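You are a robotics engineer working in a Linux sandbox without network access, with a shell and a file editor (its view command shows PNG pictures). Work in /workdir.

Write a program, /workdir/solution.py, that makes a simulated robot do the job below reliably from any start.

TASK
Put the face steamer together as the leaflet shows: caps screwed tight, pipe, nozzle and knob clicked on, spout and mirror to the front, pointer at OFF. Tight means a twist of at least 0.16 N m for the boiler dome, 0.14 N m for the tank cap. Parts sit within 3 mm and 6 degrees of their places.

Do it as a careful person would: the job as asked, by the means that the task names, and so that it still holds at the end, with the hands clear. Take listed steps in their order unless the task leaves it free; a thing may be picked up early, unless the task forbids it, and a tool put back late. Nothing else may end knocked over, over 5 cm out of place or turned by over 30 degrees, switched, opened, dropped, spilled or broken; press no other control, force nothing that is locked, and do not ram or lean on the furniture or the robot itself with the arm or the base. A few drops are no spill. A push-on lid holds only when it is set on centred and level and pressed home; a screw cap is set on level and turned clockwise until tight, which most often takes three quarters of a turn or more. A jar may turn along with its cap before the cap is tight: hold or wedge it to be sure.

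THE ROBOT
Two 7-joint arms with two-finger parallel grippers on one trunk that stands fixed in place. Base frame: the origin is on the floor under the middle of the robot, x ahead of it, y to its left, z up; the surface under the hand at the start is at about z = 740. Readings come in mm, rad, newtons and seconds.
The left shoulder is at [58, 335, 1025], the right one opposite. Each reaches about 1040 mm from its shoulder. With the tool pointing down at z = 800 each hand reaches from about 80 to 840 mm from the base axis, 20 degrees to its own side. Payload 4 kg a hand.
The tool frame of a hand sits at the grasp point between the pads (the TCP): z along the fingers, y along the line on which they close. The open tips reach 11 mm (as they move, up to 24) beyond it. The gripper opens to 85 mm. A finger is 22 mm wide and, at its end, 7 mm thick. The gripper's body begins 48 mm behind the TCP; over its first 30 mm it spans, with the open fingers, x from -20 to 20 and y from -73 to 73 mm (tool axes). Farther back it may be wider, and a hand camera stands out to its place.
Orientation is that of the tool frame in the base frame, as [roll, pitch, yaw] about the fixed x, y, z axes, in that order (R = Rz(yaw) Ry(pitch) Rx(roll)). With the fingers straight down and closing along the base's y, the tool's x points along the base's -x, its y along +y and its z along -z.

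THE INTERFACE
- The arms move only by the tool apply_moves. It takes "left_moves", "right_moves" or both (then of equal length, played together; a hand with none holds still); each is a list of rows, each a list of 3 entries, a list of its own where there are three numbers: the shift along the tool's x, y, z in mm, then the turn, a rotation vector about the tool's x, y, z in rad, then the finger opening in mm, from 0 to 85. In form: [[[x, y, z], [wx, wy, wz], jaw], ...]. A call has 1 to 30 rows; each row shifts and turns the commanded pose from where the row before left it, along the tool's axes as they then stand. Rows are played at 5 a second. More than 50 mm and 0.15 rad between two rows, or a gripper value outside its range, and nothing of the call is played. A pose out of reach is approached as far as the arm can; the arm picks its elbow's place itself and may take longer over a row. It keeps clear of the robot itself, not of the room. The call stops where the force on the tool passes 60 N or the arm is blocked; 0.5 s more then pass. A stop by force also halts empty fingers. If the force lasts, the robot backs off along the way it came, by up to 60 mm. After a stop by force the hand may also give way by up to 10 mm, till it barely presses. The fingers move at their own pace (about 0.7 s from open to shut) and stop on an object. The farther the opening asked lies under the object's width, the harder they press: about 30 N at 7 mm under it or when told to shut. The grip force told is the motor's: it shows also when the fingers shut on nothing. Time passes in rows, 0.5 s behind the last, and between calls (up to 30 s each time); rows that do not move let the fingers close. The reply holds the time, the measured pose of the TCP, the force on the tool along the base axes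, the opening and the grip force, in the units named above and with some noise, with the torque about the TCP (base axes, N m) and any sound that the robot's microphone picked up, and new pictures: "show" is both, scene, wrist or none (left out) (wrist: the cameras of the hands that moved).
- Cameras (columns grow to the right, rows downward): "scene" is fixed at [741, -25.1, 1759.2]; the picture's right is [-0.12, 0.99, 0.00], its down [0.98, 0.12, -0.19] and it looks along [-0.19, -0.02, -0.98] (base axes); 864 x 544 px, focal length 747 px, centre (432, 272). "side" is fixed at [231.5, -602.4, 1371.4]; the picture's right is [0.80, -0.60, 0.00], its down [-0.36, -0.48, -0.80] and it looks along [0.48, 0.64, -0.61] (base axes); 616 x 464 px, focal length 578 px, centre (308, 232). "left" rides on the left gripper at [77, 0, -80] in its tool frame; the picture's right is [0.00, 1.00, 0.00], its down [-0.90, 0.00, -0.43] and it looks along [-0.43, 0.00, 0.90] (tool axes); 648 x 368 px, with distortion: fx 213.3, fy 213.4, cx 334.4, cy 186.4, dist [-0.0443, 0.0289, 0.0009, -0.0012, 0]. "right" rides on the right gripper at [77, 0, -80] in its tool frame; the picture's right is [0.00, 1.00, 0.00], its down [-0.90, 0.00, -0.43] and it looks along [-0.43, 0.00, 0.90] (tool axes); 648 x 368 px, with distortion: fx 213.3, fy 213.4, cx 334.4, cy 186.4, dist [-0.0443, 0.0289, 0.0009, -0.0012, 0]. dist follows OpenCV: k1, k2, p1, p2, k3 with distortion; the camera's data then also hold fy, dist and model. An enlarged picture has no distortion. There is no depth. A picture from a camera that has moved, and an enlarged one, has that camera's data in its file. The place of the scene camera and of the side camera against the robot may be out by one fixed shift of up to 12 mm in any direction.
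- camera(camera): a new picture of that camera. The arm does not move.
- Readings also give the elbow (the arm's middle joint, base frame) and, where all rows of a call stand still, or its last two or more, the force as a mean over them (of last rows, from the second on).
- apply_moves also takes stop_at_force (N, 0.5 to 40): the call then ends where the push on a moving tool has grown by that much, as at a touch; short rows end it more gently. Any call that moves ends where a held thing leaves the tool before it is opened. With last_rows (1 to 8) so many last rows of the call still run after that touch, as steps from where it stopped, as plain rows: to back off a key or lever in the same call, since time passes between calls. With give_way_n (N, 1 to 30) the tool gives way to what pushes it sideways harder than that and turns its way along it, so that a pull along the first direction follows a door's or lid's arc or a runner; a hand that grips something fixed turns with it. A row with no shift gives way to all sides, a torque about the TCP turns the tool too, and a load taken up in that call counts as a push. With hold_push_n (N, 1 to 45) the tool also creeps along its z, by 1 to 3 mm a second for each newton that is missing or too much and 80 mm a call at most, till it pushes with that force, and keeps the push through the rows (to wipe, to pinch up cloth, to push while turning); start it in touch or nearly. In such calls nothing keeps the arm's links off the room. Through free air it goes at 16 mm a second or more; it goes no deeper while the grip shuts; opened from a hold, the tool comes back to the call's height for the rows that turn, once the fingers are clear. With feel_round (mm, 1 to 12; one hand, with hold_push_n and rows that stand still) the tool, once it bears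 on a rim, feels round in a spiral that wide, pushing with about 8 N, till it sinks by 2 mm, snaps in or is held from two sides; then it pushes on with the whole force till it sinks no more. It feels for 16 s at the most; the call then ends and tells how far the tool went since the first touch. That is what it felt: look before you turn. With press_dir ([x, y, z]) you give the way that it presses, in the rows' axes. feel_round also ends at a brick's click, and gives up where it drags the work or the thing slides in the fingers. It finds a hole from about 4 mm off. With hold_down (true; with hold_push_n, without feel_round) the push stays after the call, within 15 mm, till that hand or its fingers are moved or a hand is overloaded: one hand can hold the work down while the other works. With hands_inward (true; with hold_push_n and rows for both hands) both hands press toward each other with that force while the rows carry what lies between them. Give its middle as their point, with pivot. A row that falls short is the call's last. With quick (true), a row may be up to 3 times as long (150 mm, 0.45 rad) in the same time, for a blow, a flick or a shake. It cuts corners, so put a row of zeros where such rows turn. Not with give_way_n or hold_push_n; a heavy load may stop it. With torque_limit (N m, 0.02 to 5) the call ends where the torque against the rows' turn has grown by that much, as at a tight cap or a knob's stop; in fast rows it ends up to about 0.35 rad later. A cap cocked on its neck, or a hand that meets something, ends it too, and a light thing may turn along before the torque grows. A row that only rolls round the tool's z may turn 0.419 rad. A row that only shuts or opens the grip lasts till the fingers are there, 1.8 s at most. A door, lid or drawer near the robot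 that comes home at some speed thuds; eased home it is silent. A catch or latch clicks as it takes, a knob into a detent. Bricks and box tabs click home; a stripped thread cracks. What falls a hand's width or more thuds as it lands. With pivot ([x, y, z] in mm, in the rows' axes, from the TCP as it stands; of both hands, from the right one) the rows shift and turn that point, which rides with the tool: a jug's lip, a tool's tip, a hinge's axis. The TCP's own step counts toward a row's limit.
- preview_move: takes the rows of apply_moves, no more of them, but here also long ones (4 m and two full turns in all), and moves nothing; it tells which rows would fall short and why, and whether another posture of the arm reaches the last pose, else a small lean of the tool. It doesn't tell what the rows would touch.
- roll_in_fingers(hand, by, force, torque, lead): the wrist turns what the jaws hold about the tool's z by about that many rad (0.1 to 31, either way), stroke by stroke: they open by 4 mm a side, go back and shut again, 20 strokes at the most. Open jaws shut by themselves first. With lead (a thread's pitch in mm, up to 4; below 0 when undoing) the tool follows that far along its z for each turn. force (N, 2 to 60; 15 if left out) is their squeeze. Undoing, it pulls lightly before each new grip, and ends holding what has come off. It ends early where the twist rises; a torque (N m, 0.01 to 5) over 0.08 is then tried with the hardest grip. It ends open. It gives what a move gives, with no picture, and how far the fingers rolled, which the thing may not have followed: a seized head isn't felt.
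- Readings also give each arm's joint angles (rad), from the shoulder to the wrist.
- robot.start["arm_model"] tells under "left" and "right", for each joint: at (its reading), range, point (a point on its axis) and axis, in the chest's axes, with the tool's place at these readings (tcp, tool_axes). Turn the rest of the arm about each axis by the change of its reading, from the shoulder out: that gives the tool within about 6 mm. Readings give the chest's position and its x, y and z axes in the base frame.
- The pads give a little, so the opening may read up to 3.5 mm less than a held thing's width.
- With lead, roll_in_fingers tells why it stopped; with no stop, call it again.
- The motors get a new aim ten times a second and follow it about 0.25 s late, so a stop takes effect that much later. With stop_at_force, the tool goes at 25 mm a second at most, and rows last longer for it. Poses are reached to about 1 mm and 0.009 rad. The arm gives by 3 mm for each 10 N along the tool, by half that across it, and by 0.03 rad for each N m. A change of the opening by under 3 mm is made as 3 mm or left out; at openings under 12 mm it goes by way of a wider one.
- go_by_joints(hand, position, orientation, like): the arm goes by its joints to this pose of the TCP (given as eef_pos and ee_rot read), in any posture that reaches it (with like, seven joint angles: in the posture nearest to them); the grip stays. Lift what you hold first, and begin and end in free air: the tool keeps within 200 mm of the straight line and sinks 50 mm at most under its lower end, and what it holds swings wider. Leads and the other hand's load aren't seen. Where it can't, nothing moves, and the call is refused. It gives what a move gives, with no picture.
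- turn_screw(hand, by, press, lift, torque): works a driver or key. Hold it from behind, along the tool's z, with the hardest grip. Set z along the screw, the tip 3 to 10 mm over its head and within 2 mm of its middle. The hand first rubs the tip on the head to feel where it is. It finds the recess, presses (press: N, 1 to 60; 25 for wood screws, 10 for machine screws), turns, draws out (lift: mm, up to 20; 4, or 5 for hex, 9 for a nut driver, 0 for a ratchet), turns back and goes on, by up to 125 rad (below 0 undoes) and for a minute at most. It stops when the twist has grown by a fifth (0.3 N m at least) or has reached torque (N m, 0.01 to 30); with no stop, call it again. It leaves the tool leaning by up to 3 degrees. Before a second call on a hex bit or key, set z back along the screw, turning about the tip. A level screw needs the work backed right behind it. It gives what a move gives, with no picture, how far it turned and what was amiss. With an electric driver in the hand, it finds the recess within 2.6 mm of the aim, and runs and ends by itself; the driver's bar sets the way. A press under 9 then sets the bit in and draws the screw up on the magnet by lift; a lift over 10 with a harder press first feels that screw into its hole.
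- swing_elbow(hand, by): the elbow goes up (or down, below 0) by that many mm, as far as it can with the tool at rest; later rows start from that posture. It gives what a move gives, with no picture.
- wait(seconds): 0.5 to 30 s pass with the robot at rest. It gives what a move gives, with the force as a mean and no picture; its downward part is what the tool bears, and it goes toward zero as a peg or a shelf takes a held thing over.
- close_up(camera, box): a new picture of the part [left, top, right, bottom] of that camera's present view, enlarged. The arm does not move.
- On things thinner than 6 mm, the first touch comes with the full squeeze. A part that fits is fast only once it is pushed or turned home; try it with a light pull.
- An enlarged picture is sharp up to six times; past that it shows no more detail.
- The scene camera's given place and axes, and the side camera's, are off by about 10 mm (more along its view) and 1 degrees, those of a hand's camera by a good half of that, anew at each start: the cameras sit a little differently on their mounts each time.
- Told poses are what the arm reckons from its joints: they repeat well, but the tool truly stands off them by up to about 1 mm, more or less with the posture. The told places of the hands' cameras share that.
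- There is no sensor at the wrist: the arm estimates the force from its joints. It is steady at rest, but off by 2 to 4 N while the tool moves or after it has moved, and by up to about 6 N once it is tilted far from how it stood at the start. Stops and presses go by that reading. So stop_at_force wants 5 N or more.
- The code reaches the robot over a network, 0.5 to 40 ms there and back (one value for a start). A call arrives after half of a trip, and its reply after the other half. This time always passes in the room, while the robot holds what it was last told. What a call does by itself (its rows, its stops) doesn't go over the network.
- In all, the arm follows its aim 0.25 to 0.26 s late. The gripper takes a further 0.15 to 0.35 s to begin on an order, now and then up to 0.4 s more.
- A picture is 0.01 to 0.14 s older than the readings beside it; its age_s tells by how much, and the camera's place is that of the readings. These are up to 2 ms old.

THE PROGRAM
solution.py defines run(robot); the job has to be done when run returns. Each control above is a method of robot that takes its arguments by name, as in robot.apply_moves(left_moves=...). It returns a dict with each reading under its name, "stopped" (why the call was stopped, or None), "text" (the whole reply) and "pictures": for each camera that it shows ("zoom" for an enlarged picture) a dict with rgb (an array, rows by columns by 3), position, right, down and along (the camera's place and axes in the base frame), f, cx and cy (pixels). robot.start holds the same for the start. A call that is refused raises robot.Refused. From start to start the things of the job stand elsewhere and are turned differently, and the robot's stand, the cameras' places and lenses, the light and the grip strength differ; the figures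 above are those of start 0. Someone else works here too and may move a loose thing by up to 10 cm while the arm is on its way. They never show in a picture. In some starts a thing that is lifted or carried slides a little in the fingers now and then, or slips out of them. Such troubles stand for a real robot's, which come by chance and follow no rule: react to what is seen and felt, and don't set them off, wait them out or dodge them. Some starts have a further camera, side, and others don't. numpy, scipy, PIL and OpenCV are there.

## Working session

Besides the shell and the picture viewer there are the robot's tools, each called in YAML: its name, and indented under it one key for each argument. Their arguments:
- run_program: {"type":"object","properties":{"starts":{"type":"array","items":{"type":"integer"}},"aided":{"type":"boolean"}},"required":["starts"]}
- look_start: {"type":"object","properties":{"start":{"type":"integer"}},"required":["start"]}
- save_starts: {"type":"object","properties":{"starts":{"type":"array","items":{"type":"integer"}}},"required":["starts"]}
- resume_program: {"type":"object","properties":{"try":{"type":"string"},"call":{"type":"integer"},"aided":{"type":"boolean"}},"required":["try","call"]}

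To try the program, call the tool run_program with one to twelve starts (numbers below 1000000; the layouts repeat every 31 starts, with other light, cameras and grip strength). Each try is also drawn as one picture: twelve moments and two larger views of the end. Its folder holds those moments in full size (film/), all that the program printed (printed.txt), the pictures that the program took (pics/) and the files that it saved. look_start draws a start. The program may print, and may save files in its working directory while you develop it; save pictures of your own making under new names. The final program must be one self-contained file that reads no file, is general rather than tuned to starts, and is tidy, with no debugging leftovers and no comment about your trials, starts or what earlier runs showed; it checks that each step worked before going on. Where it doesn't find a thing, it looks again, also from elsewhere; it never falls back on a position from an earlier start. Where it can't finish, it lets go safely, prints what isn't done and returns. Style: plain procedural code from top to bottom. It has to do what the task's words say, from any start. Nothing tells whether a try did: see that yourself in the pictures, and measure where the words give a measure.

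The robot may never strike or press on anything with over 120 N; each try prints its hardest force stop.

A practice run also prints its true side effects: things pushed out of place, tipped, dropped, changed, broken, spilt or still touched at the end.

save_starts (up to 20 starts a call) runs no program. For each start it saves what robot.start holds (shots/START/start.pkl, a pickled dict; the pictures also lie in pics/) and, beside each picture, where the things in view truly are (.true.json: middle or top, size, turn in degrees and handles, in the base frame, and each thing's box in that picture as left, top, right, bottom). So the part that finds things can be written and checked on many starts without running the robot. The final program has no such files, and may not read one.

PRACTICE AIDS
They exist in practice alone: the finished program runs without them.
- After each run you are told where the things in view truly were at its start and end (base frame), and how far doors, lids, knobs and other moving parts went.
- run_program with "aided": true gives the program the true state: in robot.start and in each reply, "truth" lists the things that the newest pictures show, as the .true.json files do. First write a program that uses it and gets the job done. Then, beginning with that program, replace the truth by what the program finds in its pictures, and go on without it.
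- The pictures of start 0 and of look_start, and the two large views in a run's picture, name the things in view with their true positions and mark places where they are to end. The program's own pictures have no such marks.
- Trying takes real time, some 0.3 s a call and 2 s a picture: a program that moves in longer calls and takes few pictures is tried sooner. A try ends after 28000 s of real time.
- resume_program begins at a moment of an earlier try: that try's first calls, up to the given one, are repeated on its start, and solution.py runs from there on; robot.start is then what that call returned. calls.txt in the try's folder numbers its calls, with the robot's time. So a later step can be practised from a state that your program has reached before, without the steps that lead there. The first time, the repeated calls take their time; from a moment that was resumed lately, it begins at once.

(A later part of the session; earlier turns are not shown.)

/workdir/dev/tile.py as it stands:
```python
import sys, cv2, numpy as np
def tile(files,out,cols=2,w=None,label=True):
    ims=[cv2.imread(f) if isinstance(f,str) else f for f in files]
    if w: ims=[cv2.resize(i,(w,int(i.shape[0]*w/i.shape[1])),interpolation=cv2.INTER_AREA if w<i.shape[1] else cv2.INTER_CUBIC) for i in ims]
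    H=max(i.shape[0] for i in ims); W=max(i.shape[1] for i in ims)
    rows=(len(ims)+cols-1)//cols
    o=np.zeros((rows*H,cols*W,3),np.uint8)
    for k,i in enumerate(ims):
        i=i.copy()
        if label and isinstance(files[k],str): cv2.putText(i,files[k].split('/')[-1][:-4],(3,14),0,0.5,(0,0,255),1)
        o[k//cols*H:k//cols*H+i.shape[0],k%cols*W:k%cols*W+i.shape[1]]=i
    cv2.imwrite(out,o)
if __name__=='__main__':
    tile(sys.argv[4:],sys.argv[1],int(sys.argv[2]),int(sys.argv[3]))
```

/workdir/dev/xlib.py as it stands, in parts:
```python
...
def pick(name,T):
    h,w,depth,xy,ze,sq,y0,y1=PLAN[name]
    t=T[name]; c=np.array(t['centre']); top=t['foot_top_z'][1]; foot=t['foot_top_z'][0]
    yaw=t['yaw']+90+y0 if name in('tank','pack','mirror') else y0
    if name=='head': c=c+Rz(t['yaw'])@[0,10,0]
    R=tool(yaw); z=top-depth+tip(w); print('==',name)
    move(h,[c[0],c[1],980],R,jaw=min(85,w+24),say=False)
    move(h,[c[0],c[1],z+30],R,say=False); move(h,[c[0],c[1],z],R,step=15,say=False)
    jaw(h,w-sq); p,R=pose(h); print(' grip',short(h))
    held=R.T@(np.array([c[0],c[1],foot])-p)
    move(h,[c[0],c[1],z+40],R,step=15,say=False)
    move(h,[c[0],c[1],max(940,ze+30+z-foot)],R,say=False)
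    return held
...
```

View /workdir/dev/t2.png

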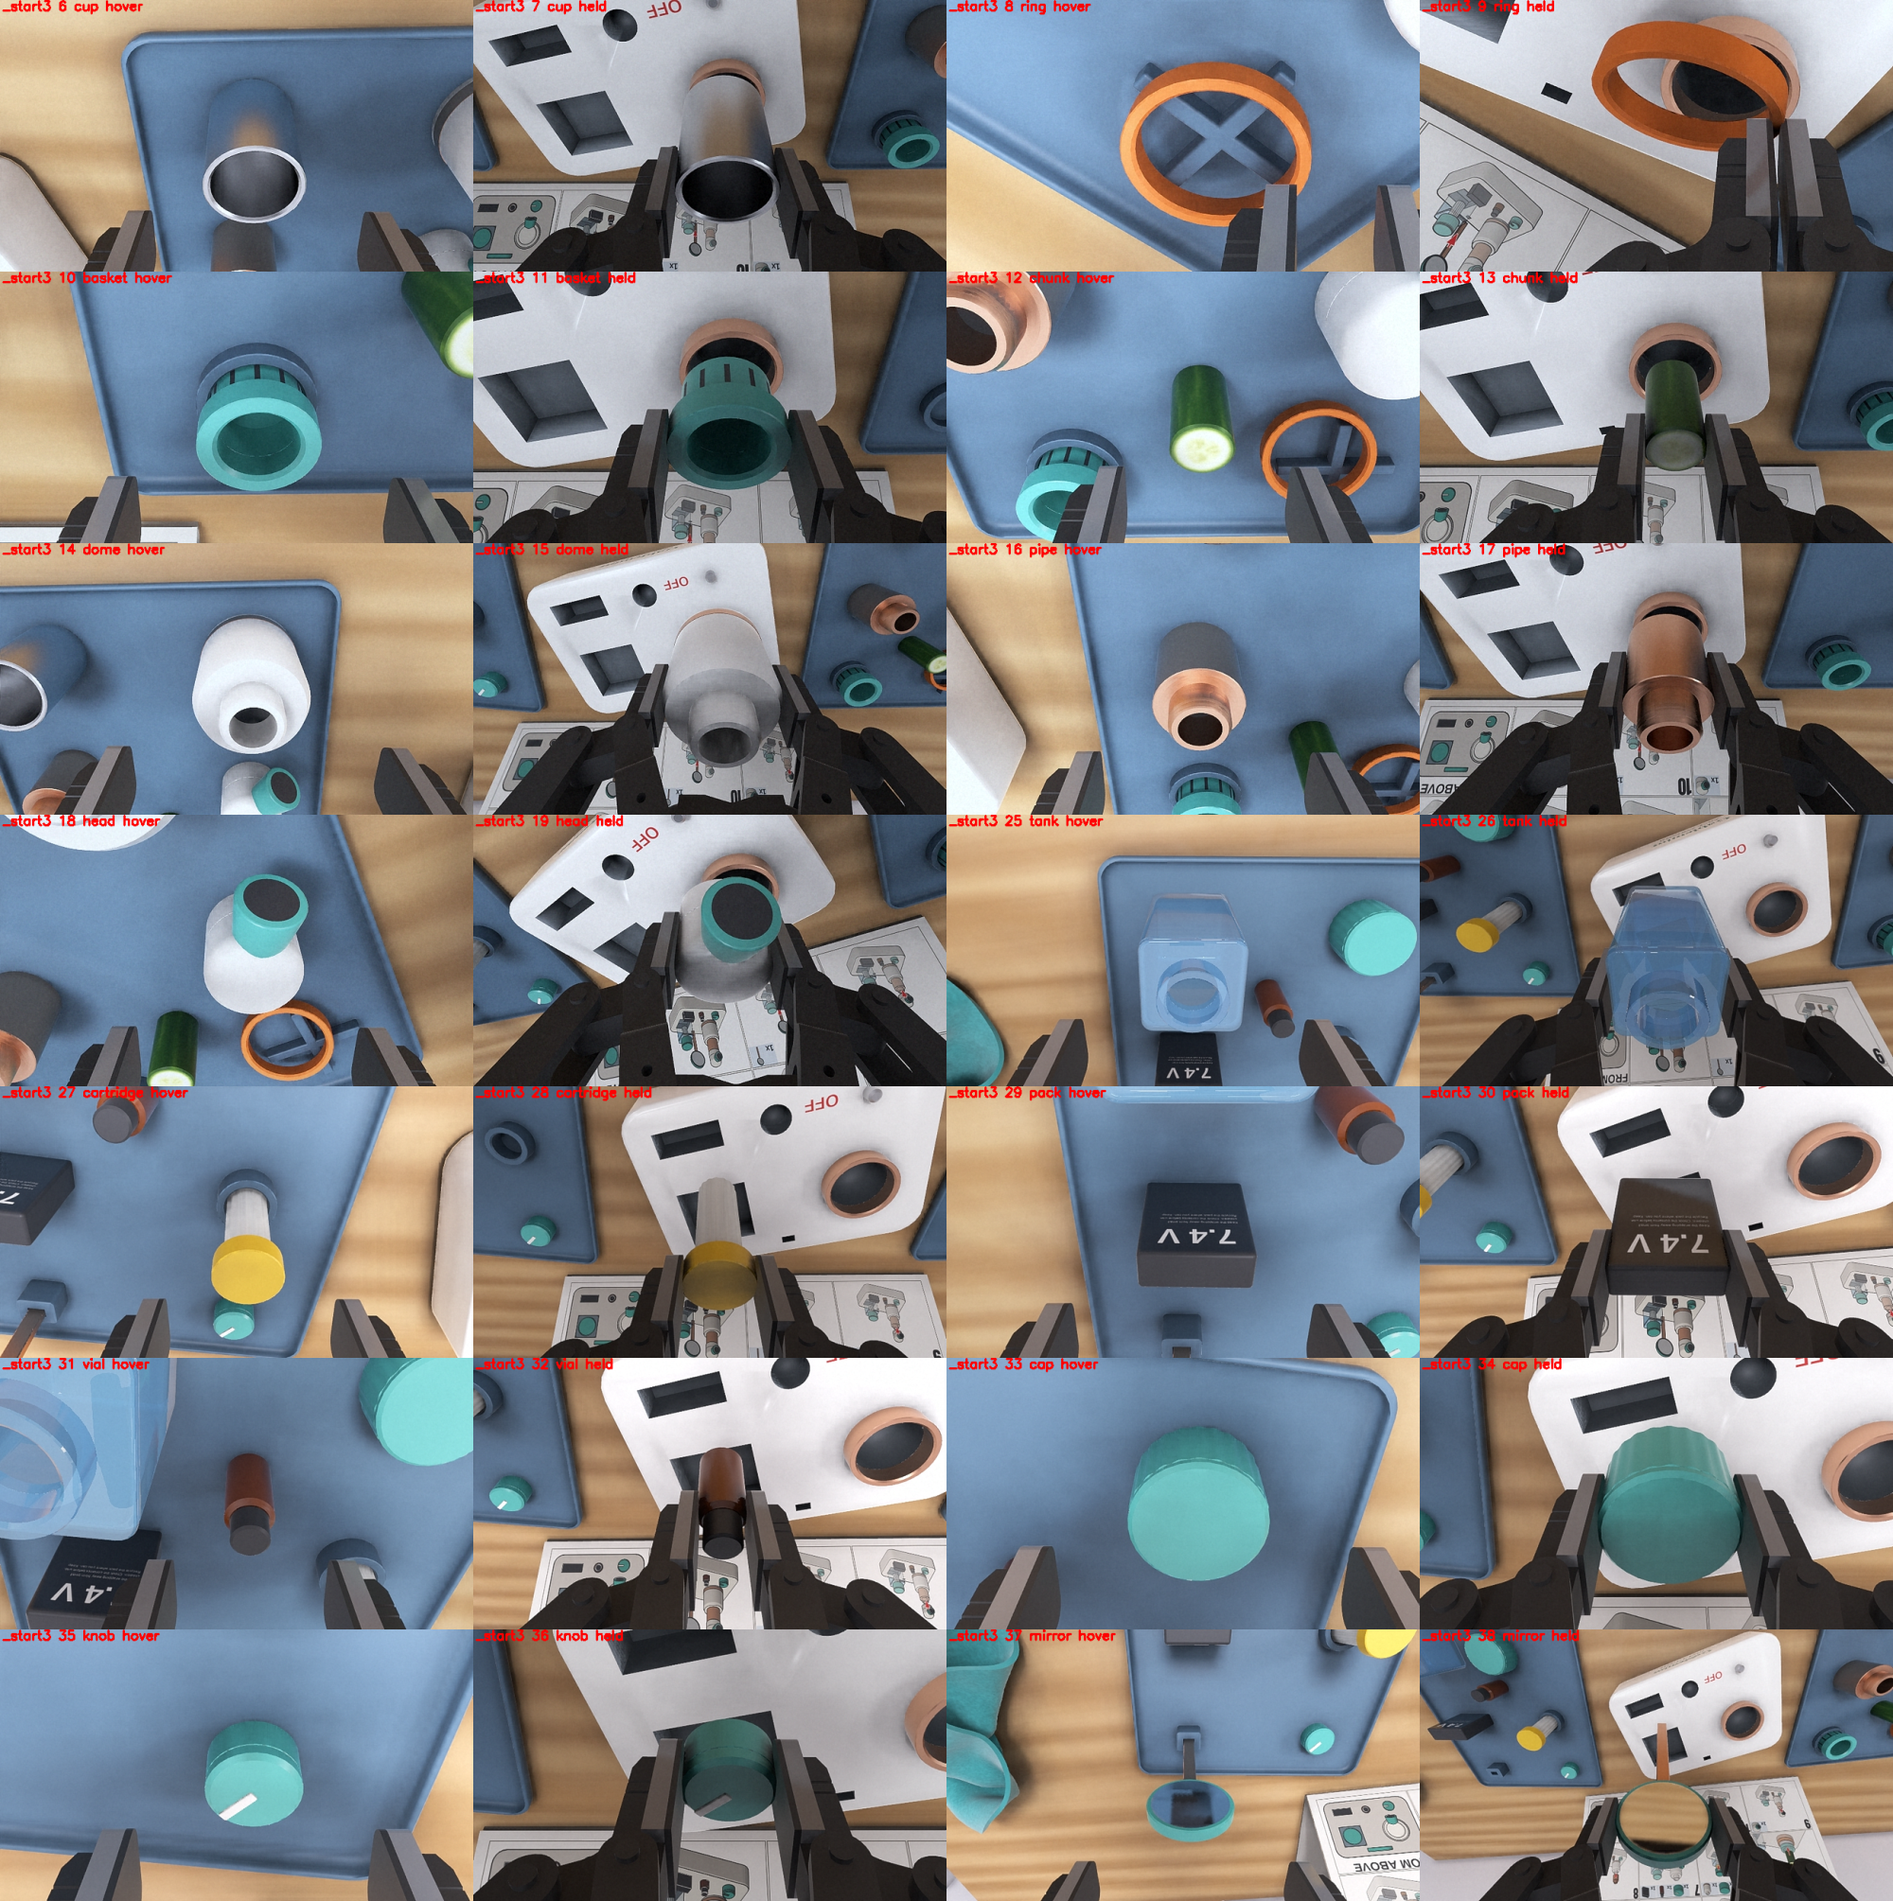

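View /workdir/dev/t1.png

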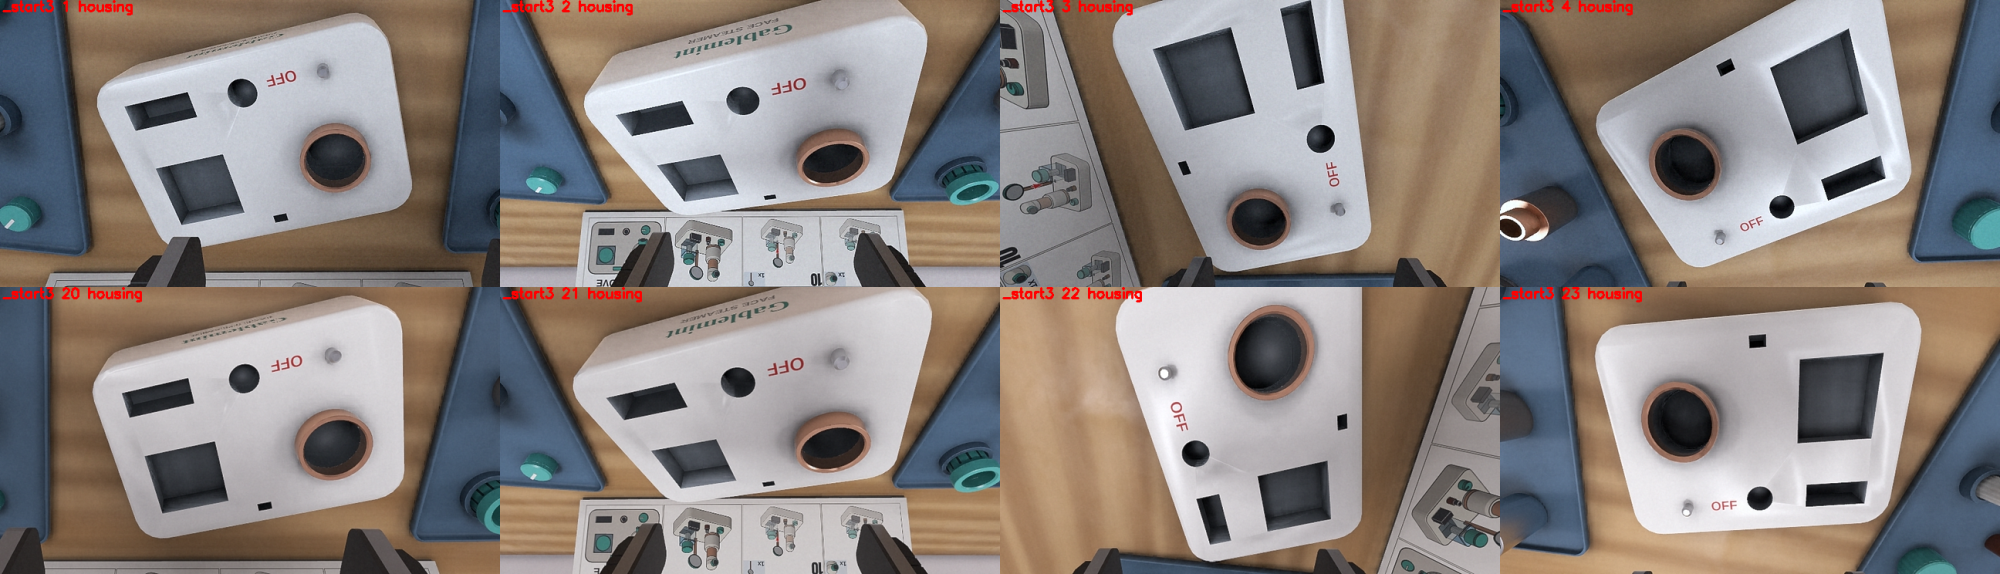

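```bash
cd /workdir; python3 -c "
import pickle
L=pickle.load(open('runs/006_start0/log.pkl','rb'))
print([(i,l['tag'],l['hand']) for i,l in enumerate(L)])
L=pickle.load(open('runs/007_start0/log.pkl','rb'))
print([(i,l['tag']) for i,l in enumerate(L)])
print({k:(v if k!='rgb' else v.shape) for k,v in L[0]['pic'].items()})
"; grep -h MOVED runs/009_start*/printed.txt; grep -rh -i "preview" runs/*/printed.txt | head -5 | cut -c1-600; ls runs
```

```text
[(0, 'cup hover', 'left'), (1, 'cup held', 'left'), (2, 'cup other', 'right'), (3, 'cup other', 'right'), (4, 'ring hover', 'left'), (5, 'ring held', 'left'), (6, 'ring other', 'right'), (7, 'ring other', 'right'), (8, 'basket hover', 'left'), (9, 'basket held', 'left'), (10, 'basket other', 'right'), (11, 'basket other', 'right'), (12, 'chunk hover', 'left'), (13, 'chunk held', 'left'), (14, 'chunk other', 'right'), (15, 'chunk other', 'right'), (16, 'dome hover', 'left'), (17, 'dome held', 'left'), (18, 'dome other', 'right'), (19, 'dome other', 'right'), (20, 'pipe hover', 'left'), (21, 'pipe held', 'left'), (22, 'pipe other', 'right'), (23, 'pipe other', 'right'), (24, 'head hover', 'left'), (25, 'head held', 'left'), (26, 'head other', 'right'), (27, 'head other', 'right'), (28, 'tank hover', 'right'), (29, 'tank held', 'right'), (30, 'tank other', 'left'), (31, 'tank other', 'left'), (32, 'cartridge hover', 'right'), (33, 'cartridge held', 'right'), (34, 'cartridge other', 'left'), (35, 'cartridge other', 'left'), (36, 'pack hover', 'right'), (37, 'pack held', 'right'), (38, 'pack other', 'left'), (39, 'pack other', 'left'), (40, 'vial hover', 'right'), (41, 'vial held', 'right'), (42, 'vial other', 'left'), (43, 'vial other', 'left'), (44, 'mirror hover', 'right'), (45, 'mirror held', 'right'), (46, 'mirror other',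 'left'), (47, 'mirror other', 'left'), (48, 'cap hover', 'right'), (49, 'cap held', 'right'), (50, 'cap other', 'left'), (51, 'cap other', 'left'), (52, 'knob hover', 'right'), (53, 'knob held', 'right'), (54, 'knob other', 'left'), (55, 'knob other', 'left')]
[(0, 'tank over'), (1, 'tank left'), (2, 'cup over'), (3, 'cup left'), (4, 'cartridge over'), (5, 'cartridge left'), (6, 'ring over'), (7, 'ring left'), (8, 'basket over'), (9, 'basket left'), (10, 'chunk over'), (11, 'chunk left'), (12, 'cap over'), (13, 'cap set'), (14, 'cap left'), (15, 'dome over'), (16, 'dome set'), (17, 'dome left'), (18, 'knob over'), (19, 'knob left'), (20, 'vial over'), (21, 'vial left'), (22, 'pack over'), (23, 'pack left'), (24, 'pipe over'), (25, 'pipe left'), (26, 'head over'), (27, 'head left'), (28, 'mirror over'), (29, 'mirror left')]
{'position': array([585.8, -38.1, 951.2]), 'right': array([ 0.02  ,  0.9998, -0.    ]), 'down': array([ 0.9035, -0.0181,  0.4284]), 'along': array([ 0.4282, -0.0086, -0.9036]), 'f': 582.7, 'cx': 324.2, 'cy': 184.6, 'age_s': 0.044, 'rgb': (372, 648, 3)}
  MOVED vial hover tank [511.0, -258.0, 790.0] [552.0, -274.0, 790.0] -90.0 -89.0 0 279.7
  MOVED left cap cap [571.0, -210.0, 758.0] [572.0, -254.0, 758.0] -98.0 -95.0 0 335.0
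  MOVED chunk hover chunk [717.0, 310.0, 764.0] [768.0, 315.0, 764.0] -90.0 -96.0 0 100.5
  MOVED tank hover tank [579.0, -296.0, 790.0] [628.0, -279.0, 790.0] -83.0 -83.0 0 214.6
  MOVED vial near tank [628.0, -278.0, 790.0] [624.0, -273.0, 790.0] -83.0 -97.0 0 283.2
  MOVED vial down tank [624.0, -273.0, 790.0] [627.0, -289.0, 790.0] -97.0 -98.0 0 284.5
  MOVED put tank [627.0, -289.0, 790.0] [626.0, -293.0, 792.0] -98.0 -97.0 4 298.2
002_start0
003_start0
004_start0
005_start0
006_start0
007_start0
008_start0
009_start1
009_start2
009_start3
009_start4
009_start5
009_start6
009_start7
009_start8
```

```bash
cd /workdir; python3 - <<'E'
import pickle,cv2,sys,numpy as np; sys.path.insert(0,'dev')
from tile import tile
L=pickle.load(open('runs/006_start0/log.pkl','rb'))
ims=[]
for i,l in enumerate(L):
    if 'other' in l['tag'] and l['tag'].split()[0] in('head','mirror','tank','dome','knob','cap','pipe','vial','basket','cartridge'):
        im=l['pic']['rgb'][:,130:520,::-1].copy(); im=cv2.rotate(im,cv2.ROTATE_180); cv2.putText(im,str(i)+l['tag'],(3,14),0,.6,(0,0,255),2); ims.append(im)
tile(ims,'dev/t1.png',5,390)
E
```

```text
(no output)
```

View /workdir/dev/t1.png

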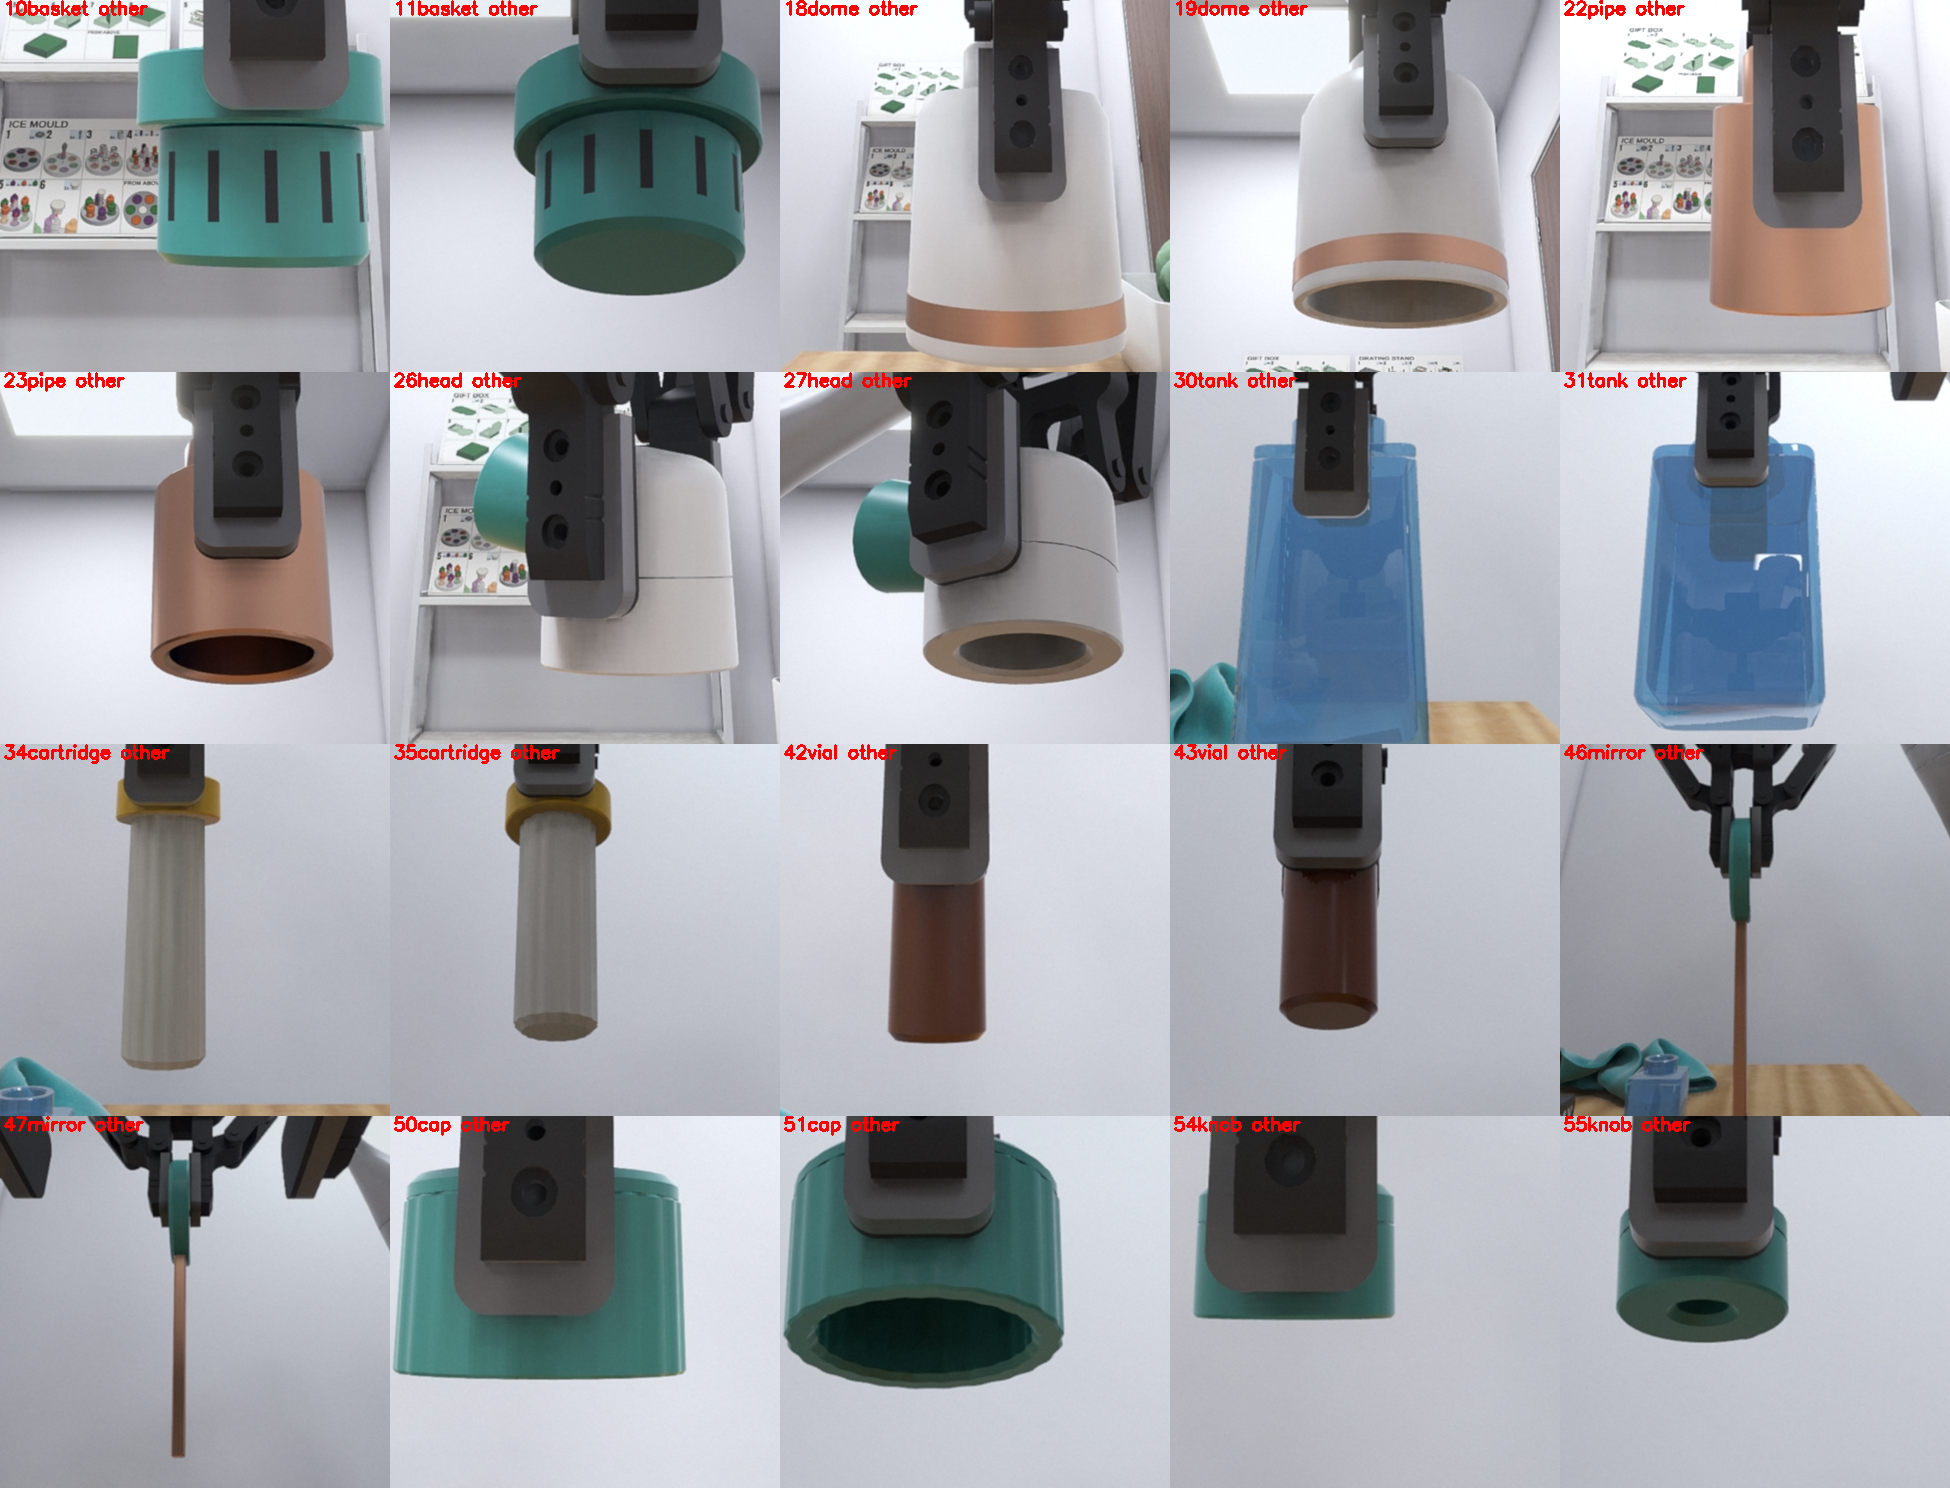

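```bash
mkdir -p /workdir/src; cd /workdir; cat > src/a_head.py <<'E'
"""Assemble the face steamer in the order of its leaflet.

Lengths are in mm and angles in degrees. Poses are 4 x 4 matrices; a part's frame stands in
the middle of its foot with z up. Things are located by fitting the edges of their shapes
to camera pictures.
"""
from types import SimpleNamespace as Record

import cv2
import numpy as np
from scipy.optimize import least_squares
from scipy.spatial.transform import Rotation

inverse = np.linalg.inv
norm = np.linalg.norm


# ------------------------------------------------------------------------------------ poses

def shift(x=0.0, y=0.0, z=0.0):
    pose = np.eye(4)
    pose[:3, 3] = x, y, z
    return pose


def turn(axis, angle):
    pose = np.eye(4)
    pose[:3, :3] = Rotation.from_euler(axis, angle, degrees=True).as_matrix()
    return pose


def nudge(step):
    """The pose(s) for step(s) made of a shift and a rotation vector."""
    step = np.asarray(step, float)
    pose = np.zeros(step.shape[:-1] + (4, 4))
    pose[..., :3, :3] = Rotation.from_rotvec(np.radians(step[..., 3:])).as_matrix()
    pose[..., :3, 3] = step[..., :3]
    pose[..., 3, 3] = 1
    return pose


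def step_of(pose):
    return np.r_[pose[:3, 3], np.degrees(Rotation.from_matrix(pose[:3, :3]).as_rotvec())]


def place(pose, points):
    return points @ np.swapaxes(pose[..., :3, :3], -1, -2) + pose[..., None, :3, 3]


def unit(vectors):
    return vectors / np.maximum(norm(vectors, axis=-1, keepdims=True), 1e-9)


def wrap(angle):
    return (angle + 180) % 360 - 180


def yaw_of(pose):
    return np.degrees(np.arctan2(pose[1, 0], pose[0, 0]))


def tilt_of(pose):
    return np.degrees(np.arccos(np.clip(pose[2, 2], -1, 1)))


def gap(a, b):
    """The horizontal distance between two poses."""
    return norm(a[:2, 3] - b[:2, 3])

E
cat > src/b_shapes.py <<'E'

# ----------------------------------------------------------------------------------- shapes

def solid(colour, profile, core=(0, 0), sides=48, pose=np.eye(4), spacing=2.0):
    """Sweep a profile of (radius, height) points round a rectangular core.

    The result holds the faces, and samples of every edge with the normals on its two sides.
    """
    angle = (np.arange(sides) + 0.5) * 2 * np.pi / sides
    around = np.c_[np.cos(angle), np.sin(angle)] / np.cos(np.pi / sides)
    rings = np.array([np.c_[(around * r + np.sign(around) * core) * (r > 0), np.full(sides, z)]
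                      for r, z in profile])
    rings = place(pose, rings)
    after = np.roll(rings, -1, axis=1)
    faces = np.stack([rings[:-1], after[:-1], after[1:], rings[1:]], axis=2)
    normals = unit(np.cross(faces[:, :, 2] - faces[:, :, 0], faces[:, :, 3] - faces[:, :, 1]))
    padded = np.concatenate([0 * normals[:1], normals, 0 * normals[:1]])
    start, end, one, other = (np.concatenate(pair).reshape(-1, 3) for pair in (
        (rings, rings[:-1]), (after, rings[1:]),
        (padded[:-1], normals), (padded[1:], np.roll(normals, 1, axis=1))))
    length = norm(end - start, axis=1)
    count = np.ceil(length / spacing - 0.05).astype(int)
    edge = np.repeat(np.arange(len(count)), count)
    along = np.concatenate([(np.arange(n) + 0.5) / n for n in count if n])
    area = norm(np.cross(faces[:, :, 2] - faces[:, :, 0], faces[:, :, 3] - faces[:, :, 1]), axis=2)
    return dict(faces=faces.reshape(-1, 4, 3), normals=normals.reshape(-1, 3), area=area.ravel(),
                colours=np.full(area.size, colour, dtype='U8'),
                points=start[edge] + along[:, None] * (end - start)[edge],
                tangents=unit(end - start)[edge], one=one[edge], other=other[edge],
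                lengths=(length / np.maximum(count, 1))[edge])


def block(colour, size, pose=np.eye(4)):
    x, y, z = size
    return solid(colour, [(0, 0), (0.5, 0), (0.5, z), (0, z)], (x / 2 - 0.5, y / 2 - 0.5), 4, pose)


def patch(colour, size, pose):
    """A flat rectangle, or a disc if one length is given."""
    if len(size) == 1:
        return solid(colour, [(size[0] / 2, 0), (0, 0)], pose=pose)
    return solid(colour, [(0.5, 0), (0, 0)], (size[0] / 2 - 0.5, size[1] / 2 - 0.5), 4, pose)


def joined(*solids):
    return {key: np.concatenate([s[key] for s in solids]) for key in solids[0]}


def hidden(points, eye, shape):
    """Which points the shape hides from the eye; all are given in the shape's frame."""
    corners = shape['faces'] - eye
    facing = np.einsum('ij,ij->i', shape['normals'], corners[:, 0])
    front = facing < 0
    corners, rays = corners[front], points - eye
    sides = np.cross(corners, np.roll(corners, -1, axis=1))
    inside = np.ones((len(points), len(corners)), bool)
    for k in range(4):
        inside &= rays @ sides[:, k].T <= 1e-6
    hit = facing[front] / np.minimum(rays @ shape['normals'][front].T, -1e-9)
    return (inside & (hit < 1 - 0.8 / norm(rays, axis=1)[:, None])).any(axis=1)

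E
cat > dev/kit0.py <<'E'
# parametrised shapes for calibration
P0=dict(
cup=dict(R=21,c=1.5,H=56,t=0.7,ri=18),
ring=dict(R=25.5,ri=21.5,H=9),
basket=dict(rb=17.4,c=1.5,zf=20,R=21,H=31,t=1.0,ri=13.5,ti=1.0),
cucumber=dict(R=12,c=1,H=40,t=1),
dome=dict(R=30,zs=59,rs=24,zt=63.5,rn=15,H=79,t=1,ri=10,b0=3,b1=10),
pipe=dict(R=20,zs=40,s=0.8,rn=13,H=54,t=1,ri=9),
nozzle=dict(R=21,zs=20,zr=40,H=50,rt=10,sz=32,sa=20,sl=36,sr=12.5,sr0=10,si=10),
tank=dict(a=26,r=4,c=3,zs=80,s=1.5,rn=17,H=92,t=1,ri=12),
filter=dict(rb=11.5,c=1.5,zf=60,R=15.5,H=71,t=1),
cap=dict(R=22.5,H=28,t=2),
battery=dict(a=23,b=9,r=2,c=1.5,H=56,t=1),
vial=dict(R=10,c=1.5,zs=34,s=2,rn=7.5,H=48,t=.7),
knob=dict(R=14,H=17.6,t=1.5,p0=2,p1=13,pw=2.4),
mirror=dict(a=5,b=3,zc=125,R=29,y0=-4,y1=4,t=1,rg=26,yg=-5),
housing=dict(a=105,b=75,r=25,H=52,f=3,tw=53,th=53,bw=47,bh=19,mw=11,mh=7,vd=21,cr=26,ci=21.5,cz=64,ct=.7,kr=4,kz=64,tx=55,ty=22,bx=60,by=-46,mx=2,my=60,vx=0,vy=-46,cx=-52,cy=15,kx=-58,ky=-50),
tray=dict(a=120,b=145,r=14,H=12,w=4),
)
def make(n,p):
    g=Record(**p)
    if n=='cup': return solid('steel',[(0,0),(g.R-g.c,0),(g.R,g.c),(g.R,g.H-g.t),(g.R-g.t,g.H),(g.ri,g.H),(g.ri,g.H-20)])
    if n=='ring': return solid('orange',[(g.ri,0),(g.R,0),(g.R,g.H),(g.ri,g.H),(g.ri,0)])
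    if n=='basket': return solid('teal',[(0,0),(g.rb-g.c,0),(g.rb,g.c),(g.rb,g.zf),(g.R,g.zf),(g.R,g.H-g.t),(g.R-g.t,g.H),(g.ri+g.ti,g.H),(g.ri,g.H-g.ti),(g.ri,4)])
    if n=='cucumber': return joined(solid('green',[(0,0),(g.R-g.c,0),(g.R,g.c),(g.R,g.H-g.t),(g.R-g.t,g.H)]),patch('pale',[2*(g.R-g.t)],shift(z=g.H)))
    if n=='dome': return joined(solid('white',[(0,0),(g.R,0),(g.R,g.zs),(g.rs,g.zt),(g.rn,g.zt),(g.rn,g.H-g.t),(g.rn-g.t,g.H),(g.ri,g.H),(g.ri,g.zt)]),solid('copper',[(g.R+.2,g.b0),(g.R+.2,g.b1)]))
    if n=='pipe': return solid('copper',[(0,0),(g.R,0),(g.R,g.zs-g.s),(g.R-g.s,g.zs),(g.rn,g.zs),(g.rn,g.H-g.t),(g.rn-g.t,g.H),(g.ri,g.H),(g.ri,g.zs)])
    if n=='nozzle':
        arc=[(g.rt+(g.R-g.rt)*np.cos(a),g.zr+(g.H-g.zr)*np.sin(a)) for a in np.radians([0,18,36,54,72,90])]
        F=shift(z=g.sz)@turn('x',90-g.sa)
        return joined(solid('white',[(0,0),(g.R,0)]+arc+[(0,g.H)]),solid('teal',[(g.sr0,12),(g.sr,g.sl-1),(g.sr-1,g.sl),(g.si,g.sl)],pose=F),patch('black',[2*g.si],F@shift(z=g.sl)))
    if n=='tank': return joined(solid('glass',[(0,0),(g.r-g.c,0),(g.r,g.c),(g.r,g.zs-g.s),(g.r-g.s,g.zs),(0,g.zs)],(g.a-g.r,g.a-g.r),16),solid('glass',[(g.rn,g.zs),(g.rn,g.H-g.t),(g.rn-g.t,g.H),(g.ri,g.H),(g.ri,g.zs)]))
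    if n=='filter': return joined(solid('white',[(0,0),(g.rb-g.c,0),(g.rb,g.c),(g.rb,g.zf)]),solid('yellow',[(0,g.zf),(g.R,g.zf),(g.R,g.H-g.t),(g.R-g.t,g.H),(0,g.H)]))
    if n=='cap': return solid('teal',[(0,0),(g.R,0),(g.R,g.H-g.t),(g.R-g.t,g.H),(0,g.H)])
    if n=='battery': return solid('black',[(0,0),(g.r-g.c,0),(g.r,g.c),(g.r,g.H-g.t),(g.r-g.t,g.H),(0,g.H)],(g.a-g.r,g.b-g.r),16)
    if n=='vial': return joined(solid('brown',[(0,0),(g.R-g.c,0),(g.R,g.c),(g.R,g.zs-g.s),(g.rn,g.zs)]),solid('black',[(g.rn,g.zs),(g.rn,g.H-g.t),(g.rn-g.t,g.H),(0,g.H)]))
    if n=='knob': return joined(solid('teal',[(0,0),(g.R,0),(g.R,g.H-g.t),(g.R-g.t,g.H),(0,g.H)]),patch('white',[g.p1-g.p0,g.pw],shift((g.p0+g.p1)/2,0,g.H+.3)))
    if n=='mirror':
        F=shift(z=g.zc)@turn('x',90)
        return joined(block('copper',(2*g.a,2*g.b,g.zc-g.R+1)),solid('teal',[(0,-g.y1),(g.R-g.t,-g.y1),(g.R,-g.y1+g.t),(g.R,-g.y0-g.t),(g.R-g.t,-g.y0),(g.rg,-g.y0)],pose=F),patch('steel',[2*g.rg],F@shift(z=-g.yg)))
    if n=='housing':
        arc=[(g.r-g.f+g.f*np.cos(a),g.H-g.f+g.f*np.sin(a)) for a in np.radians([0,18,36,54,72,90])]
        return joined(solid('white',[(g.r,0)]+arc+[(0,g.H)],(g.a-g.r,g.b-g.r),32,spacing=4),
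          patch('black',[g.tw,g.th],shift(g.tx,g.ty,g.H)),patch('black',[g.bw,g.bh],shift(g.bx,g.by,g.H)),patch('black',[g.mw,g.mh],shift(g.mx,g.my,g.H)),patch('black',[g.vd],shift(g.vx,g.vy,g.H)),
          solid('copper',[(g.cr,g.H),(g.cr,g.cz-g.ct),(g.cr-g.ct,g.cz),(g.ci,g.cz),(g.ci,g.H-10)],pose=shift(g.cx,g.cy)),
          solid('steel',[(g.kr,g.H),(g.kr,g.kz-1),(g.kr-1,g.kz),(0,g.kz)],sides=16,pose=shift(g.kx,g.ky)))
    if n=='tray': return solid('blue',[(g.r,0),(g.r,g.H),(g.r-g.w,g.H),(g.r-g.w,4),(0,4)],(g.a-g.r,g.b-g.r),16,spacing=6)
E
cat > src/d_vision.py <<'E'

# --------------------------------------------------------------------------------- pictures

def make_view(picture, mount=np.eye(4)):
    """Prepare a picture for fitting. mount corrects the camera's told pose."""
    u, _, vt = np.linalg.svd(np.c_[picture['right'], picture['down'], picture['along']])
    told = shift(*picture['position'])
    told[:3, :3] = u @ vt
    light = cv2.GaussianBlur((picture['rgb'].astype(np.float32) / 255) ** 2.2, (0, 0), 0.9)
    level = (cv2.GaussianBlur(light.mean(axis=2), (0, 0), 5)[..., None] + 0.004) ** 0.7
    gx, gy = (cv2.Sobel(light, -1, dx, 1 - dx, scale=0.125) / level for dx in (1, 0))
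    tensor = np.dstack([(gx * gx).sum(2), (gx * gy).sum(2), (gy * gy).sum(2)])
    energy = tensor[..., 0] + tensor[..., 2]
    floor = max(0.018 ** 2, 6 * np.median(energy))
    lines = np.dstack([tensor[..., 0] - tensor[..., 2], 2 * tensor[..., 1]]) / (energy + floor)[..., None]
    return Record(told=told, pose=told @ mount, f=picture['f'], light=light, tensor=tensor, floor=floor,
                  centre=np.array([picture['cx'], picture['cy']]) - 0.5, lines=lines.astype(np.float32),
                  size=np.array(light.shape[1::-1]), blockers=[])


def project(view, pose, points):
    """Pixels of points given in the frame(s) pose."""
    seen = place(inverse(view.pose) @ pose, points)
    return seen[..., :2] / np.maximum(seen[..., 2:], 1) * view.f + view.centre


def sample(image, pixels):
    flat = pixels.reshape(-1, pixels.shape[-2], 2).astype(np.float32)
    values = cv2.remap(image, flat, None, cv2.INTER_LINEAR, borderMode=cv2.BORDER_CONSTANT)
    return values.reshape(pixels.shape[:-1] + (-1,))


def in_sight(view, shape, pose, points, others):
    """Which of a thing's points lie in the picture and are not hidden."""
    pixels = project(view, pose, points)
    seen = ((pixels > 3) & (pixels < view.size - 4)).all(axis=1)
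    for blocker, frame in [(shape, pose)] + view.blockers + list(others):
        back = inverse(frame)
        seen[seen] = ~hidden(place(back @ pose, points[seen]), (back @ view.pose)[:3, 3], blocker)
    return seen


def outline(view, shape, pose, others=()):
    """Samples of the creases and contours of a thing that the view shows."""
    to_eye = (inverse(pose) @ view.pose)[:3, 3] - shape['points']
    one, other = (np.einsum('ij,ij->i', shape[side], to_eye) for side in ('one', 'other'))
    crease = np.einsum('ij,ij->i', shape['one'], shape['other']) < 0.8
    contour = one * other <= 0
    chosen = np.flatnonzero((contour | crease) & ((one > 0) | (other > 0)))
    chosen = chosen[in_sight(view, shape, pose, shape['points'][chosen], others)]
    points = shape['points'][chosen]
    run = project(view, pose, points + 0.1 * shape['tangents'][chosen]) - project(view, pose, points)
    weights = norm(run, axis=1) * 10 * shape['lengths'][chosen] * np.where(contour[chosen], 1, 0.5)
    return Record(points=points, normals=unit(run[:, ::-1] * [1, -1]), weights=weights)


def edge_scores(view, edges, poses, blur):
    """For each pose, the share of the outline that lies on picture edges of its direction."""
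    lines = cv2.GaussianBlur(view.lines, (0, 0), blur) * max(1, blur / 1.5) if blur else view.lines
    nx, ny = edges.normals.T
    seen = sample(lines, project(view, poses, edges.points))
    match = np.clip(seen[..., 0] * (nx * nx - ny * ny) + seen[..., 1] * 2 * nx * ny, -0.3, 1)
    return match @ edges.weights / max(edges.weights.sum(), 1)


def match_edges(view, edges, pose, reach):
    """The picture edge next to each outline sample, within reach pixels, and its strength."""
    pixels = project(view, pose, edges.points)
    offsets = np.arange(-reach - 1, reach + 1.01, 0.5)
    tensor = sample(view.tensor, pixels[:, None] + offsets[:, None] * edges.normals[:, None])
    nx, ny = edges.normals.T[..., None]
    across = tensor[..., 0] * nx * nx + 2 * tensor[..., 1] * nx * ny + tensor[..., 2] * ny * ny
    power = np.maximum(across - 3 * (tensor[..., 0] + tensor[..., 2] - across), 0)
    before, here, after = np.sqrt(across[:, :-4]), np.sqrt(across[:, 2:-2]), np.sqrt(across[:, 4:])
    peak = (across[:, 2:-2] >= across[:, 1:-3]) & (across[:, 2:-2] >= across[:, 3:-1])
    strength = peak * power[:, 2:-2] / (power[:, 2:-2] + view.floor)
    pick = np.arange(len(pixels)), (strength * np.exp(-(offsets[2:-2] / reach) ** 2)).argmax(axis=1)
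    bend = np.minimum(before[pick] - 2 * here[pick] + after[pick], -1e-9)
    offset = offsets[2:-2][pick[1]] + np.clip(0.5 * (before[pick] - after[pick]) / bend, -0.7, 0.7)
    return pixels + offset[:, None] * edges.normals, strength[pick]


def refine(views, shape, pose_of, step, spread, others):
    """Move a thing by Gauss-Newton steps until its outline lies on the pictures' edges."""
    probes = np.vstack([np.zeros(6), 0.01 * np.eye(6)])
    for reach in (6, 4, 3, 2, 2, 2):
        if reach in (6, 3):
            outlines = [outline(view, shape, pose_of(step), others) for view in views]
        poses = pose_of(step + probes)
        hessian, gradient, matched, total = np.diag(spread ** -2.0), -step / spread ** 2, 0, 0
        for view, edges in zip(views, outlines):
            if len(edges.points) < 5:
                continue
            found, strength = match_edges(view, edges, poses[0], reach)
            errors = ((found - project(view, poses, edges.points)) * edges.normals).sum(axis=2)
            slopes = (errors[0] - errors[1:]) / 0.01
            weights = edges.weights * strength / (1 + (errors[0] / (0.35 * reach)) ** 2)
            hessian = hessian + slopes * weights @ slopes.T / 15
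            gradient = gradient + slopes * weights @ errors[0] / 15
            matched, total = matched + weights.sum(), total + edges.weights.sum()
        step = step + np.linalg.solve(hessian, gradient)
    return step, matched / max(total, 200)


def fit(views, shape, pose, spread, frame=None, others=(), tries=5):
    """The pose that best explains the views, and the share of the outline it explains.

    spread tells how far the thing may be off pose, as a step in the axes of frame.
    """
    frame = pose if frame is None else frame
    spread, rest = np.maximum(spread, 1e-3), inverse(frame) @ pose

    def pose_of(step):
        return frame @ nudge(step) @ rest

    starts = [np.zeros(6)]
    edges = outline(views[0], shape, pose, others)
    if tries and len(edges.points) >= 5:
        steps = np.random.default_rng(0).uniform(-2.2, 2.2, (3000, 6)) * spread
        few = slice(None, None, 1 + len(edges.points) // 150)
        edges = Record(points=edges.points[few], normals=edges.normals[few], weights=edges.weights[few])
        poses = pose_of(steps)
        scores, pixels = edge_scores(views[0], edges, poses, 3), project(views[0], poses, edges.points[::8])
        for _ in range(tries):
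            best = scores.argmax()
            starts.append(steps[best])
            scores[np.abs(pixels - pixels[best]).max(axis=(1, 2)) < 7] = -1
    results = [refine(views, shape, pose_of, step, spread, others) for step in starts]
    step, quality = max(results, key=lambda r: r[1] - 0.004 * ((r[0] / spread) ** 2).sum())
    return pose_of(step), quality

E
cat > dev/lib.py <<'E'
import pickle,sys,glob,time
for f in ['src/a_head.py','src/b_shapes.py','dev/kit0.py','src/d_vision.py']: exec(compile(open('/workdir/'+f).read(),f,'exec'))
sys.path.insert(0,'/workdir/dev')
from tile import tile
np.set_printoptions(precision=2,suppress=True,linewidth=170)
OLD=dict(cup='cup',ring='ring',basket='basket',cucumber='chunk',dome='dome',pipe='pipe',nozzle='head',tank='tank',filter='cartridge',cap='cap',battery='pack',vial='vial',knob='knob',mirror='mirror',housing='housing')
def true_pose(n,T):
    t=T[OLD[n]]; c=np.array(t['centre'],float); c[2]=t['foot_top_z'][0]
    P=shift(*c)@turn('z',t['yaw'])
    return P@shift(y=10) if n=='nozzle' else P
def toolpose(l):
    T=shift(*l['pose'][0]); T[:3,:3]=l['pose'][1]; return T
def fingers(w,T):
    tip=11+np.sqrt(57.15**2-(w/2-4.9)**2)-43
    return [(joined(*[block('black',s,shift(0,k*(w/2+y),tip-z)) for k in(-1,1) for s,y,z in(((23,8,40),4.3,39.5),((26,20,50),12,62),((40,45,30),25,tip+70))]),T)]
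def draw(view,items,rgb,k=1,txt=''):
    im=cv2.resize(rgb[:,:,::-1],None,fx=k,fy=k,interpolation=cv2.INTER_CUBIC).copy()
    for shape,pose,others in items:
        e=outline(view,shape,pose,others)
        if not len(e.points): continue
        f,s=match_edges(view,e,pose,2); px=project(view,pose,e.points); good=(s>.4)&(norm(f-px,axis=1)<1)
        for p,g in zip((px+.5)*k-.5,good): cv2.circle(im,(int(p[0]*16),int(p[1]*16)),12,(0,255,0) if g else (0,0,255),-1,cv2.LINE_AA,4)
    cv2.putText(im,txt,(3,16),0,.55,(255,0,255),2)
    return im
E
cat > dev/t_house.py <<'E'
exec(open('/workdir/dev/lib.py').read())
sh=make('housing',P0['housing']); ims=[]
L=pickle.load(open('runs/009_start3/log.pkl','rb'))
for l in L[1:5]+L[20:22]:
    t=time.time(); v=make_view(l['pic']); v.blockers=fingers(l['r']['w'],toolpose(l)); P=true_pose('housing',l['r']['truth'])
    Q,q=fit([v],sh,P,np.array([5,5,4,1,1,1.])); print(step_of(inverse(P)@Q),q,time.time()-t,v.floor**.5)
    ims.append(draw(v,[(sh,Q,())],l['pic']['rgb'],1.5))
tile(ims,'dev/t1.png',2)
E
python3 dev/t_house.py
```

```text
[-4.5  10.93 -8.11  0.44 -0.15 -0.74] 0.6337465222446851 0.14977669715881348 0.059644453
[-4.73 12.5  -3.68  0.2   0.26 -0.59] 0.6319658440551923 0.11544299125671387 0.06771547
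[-10.41  -4.13  -7.62  -0.06   0.41  -0.67] 0.7540014947632624 0.10905766487121582 0.05130755
[  2.18 -10.34  -7.78  -0.37   0.4   -0.77] 0.7441828914746293 0.10941529273986816 0.05891538
[-4.09  8.17 -1.14  0.67  0.44 -0.17] 0.6210312159143022 0.1174008846282959 0.044863243
[-3.01  6.27  0.4   0.35  0.36 -0.05] 0.6368522775872529 0.10591650009155273 0.053649873
```

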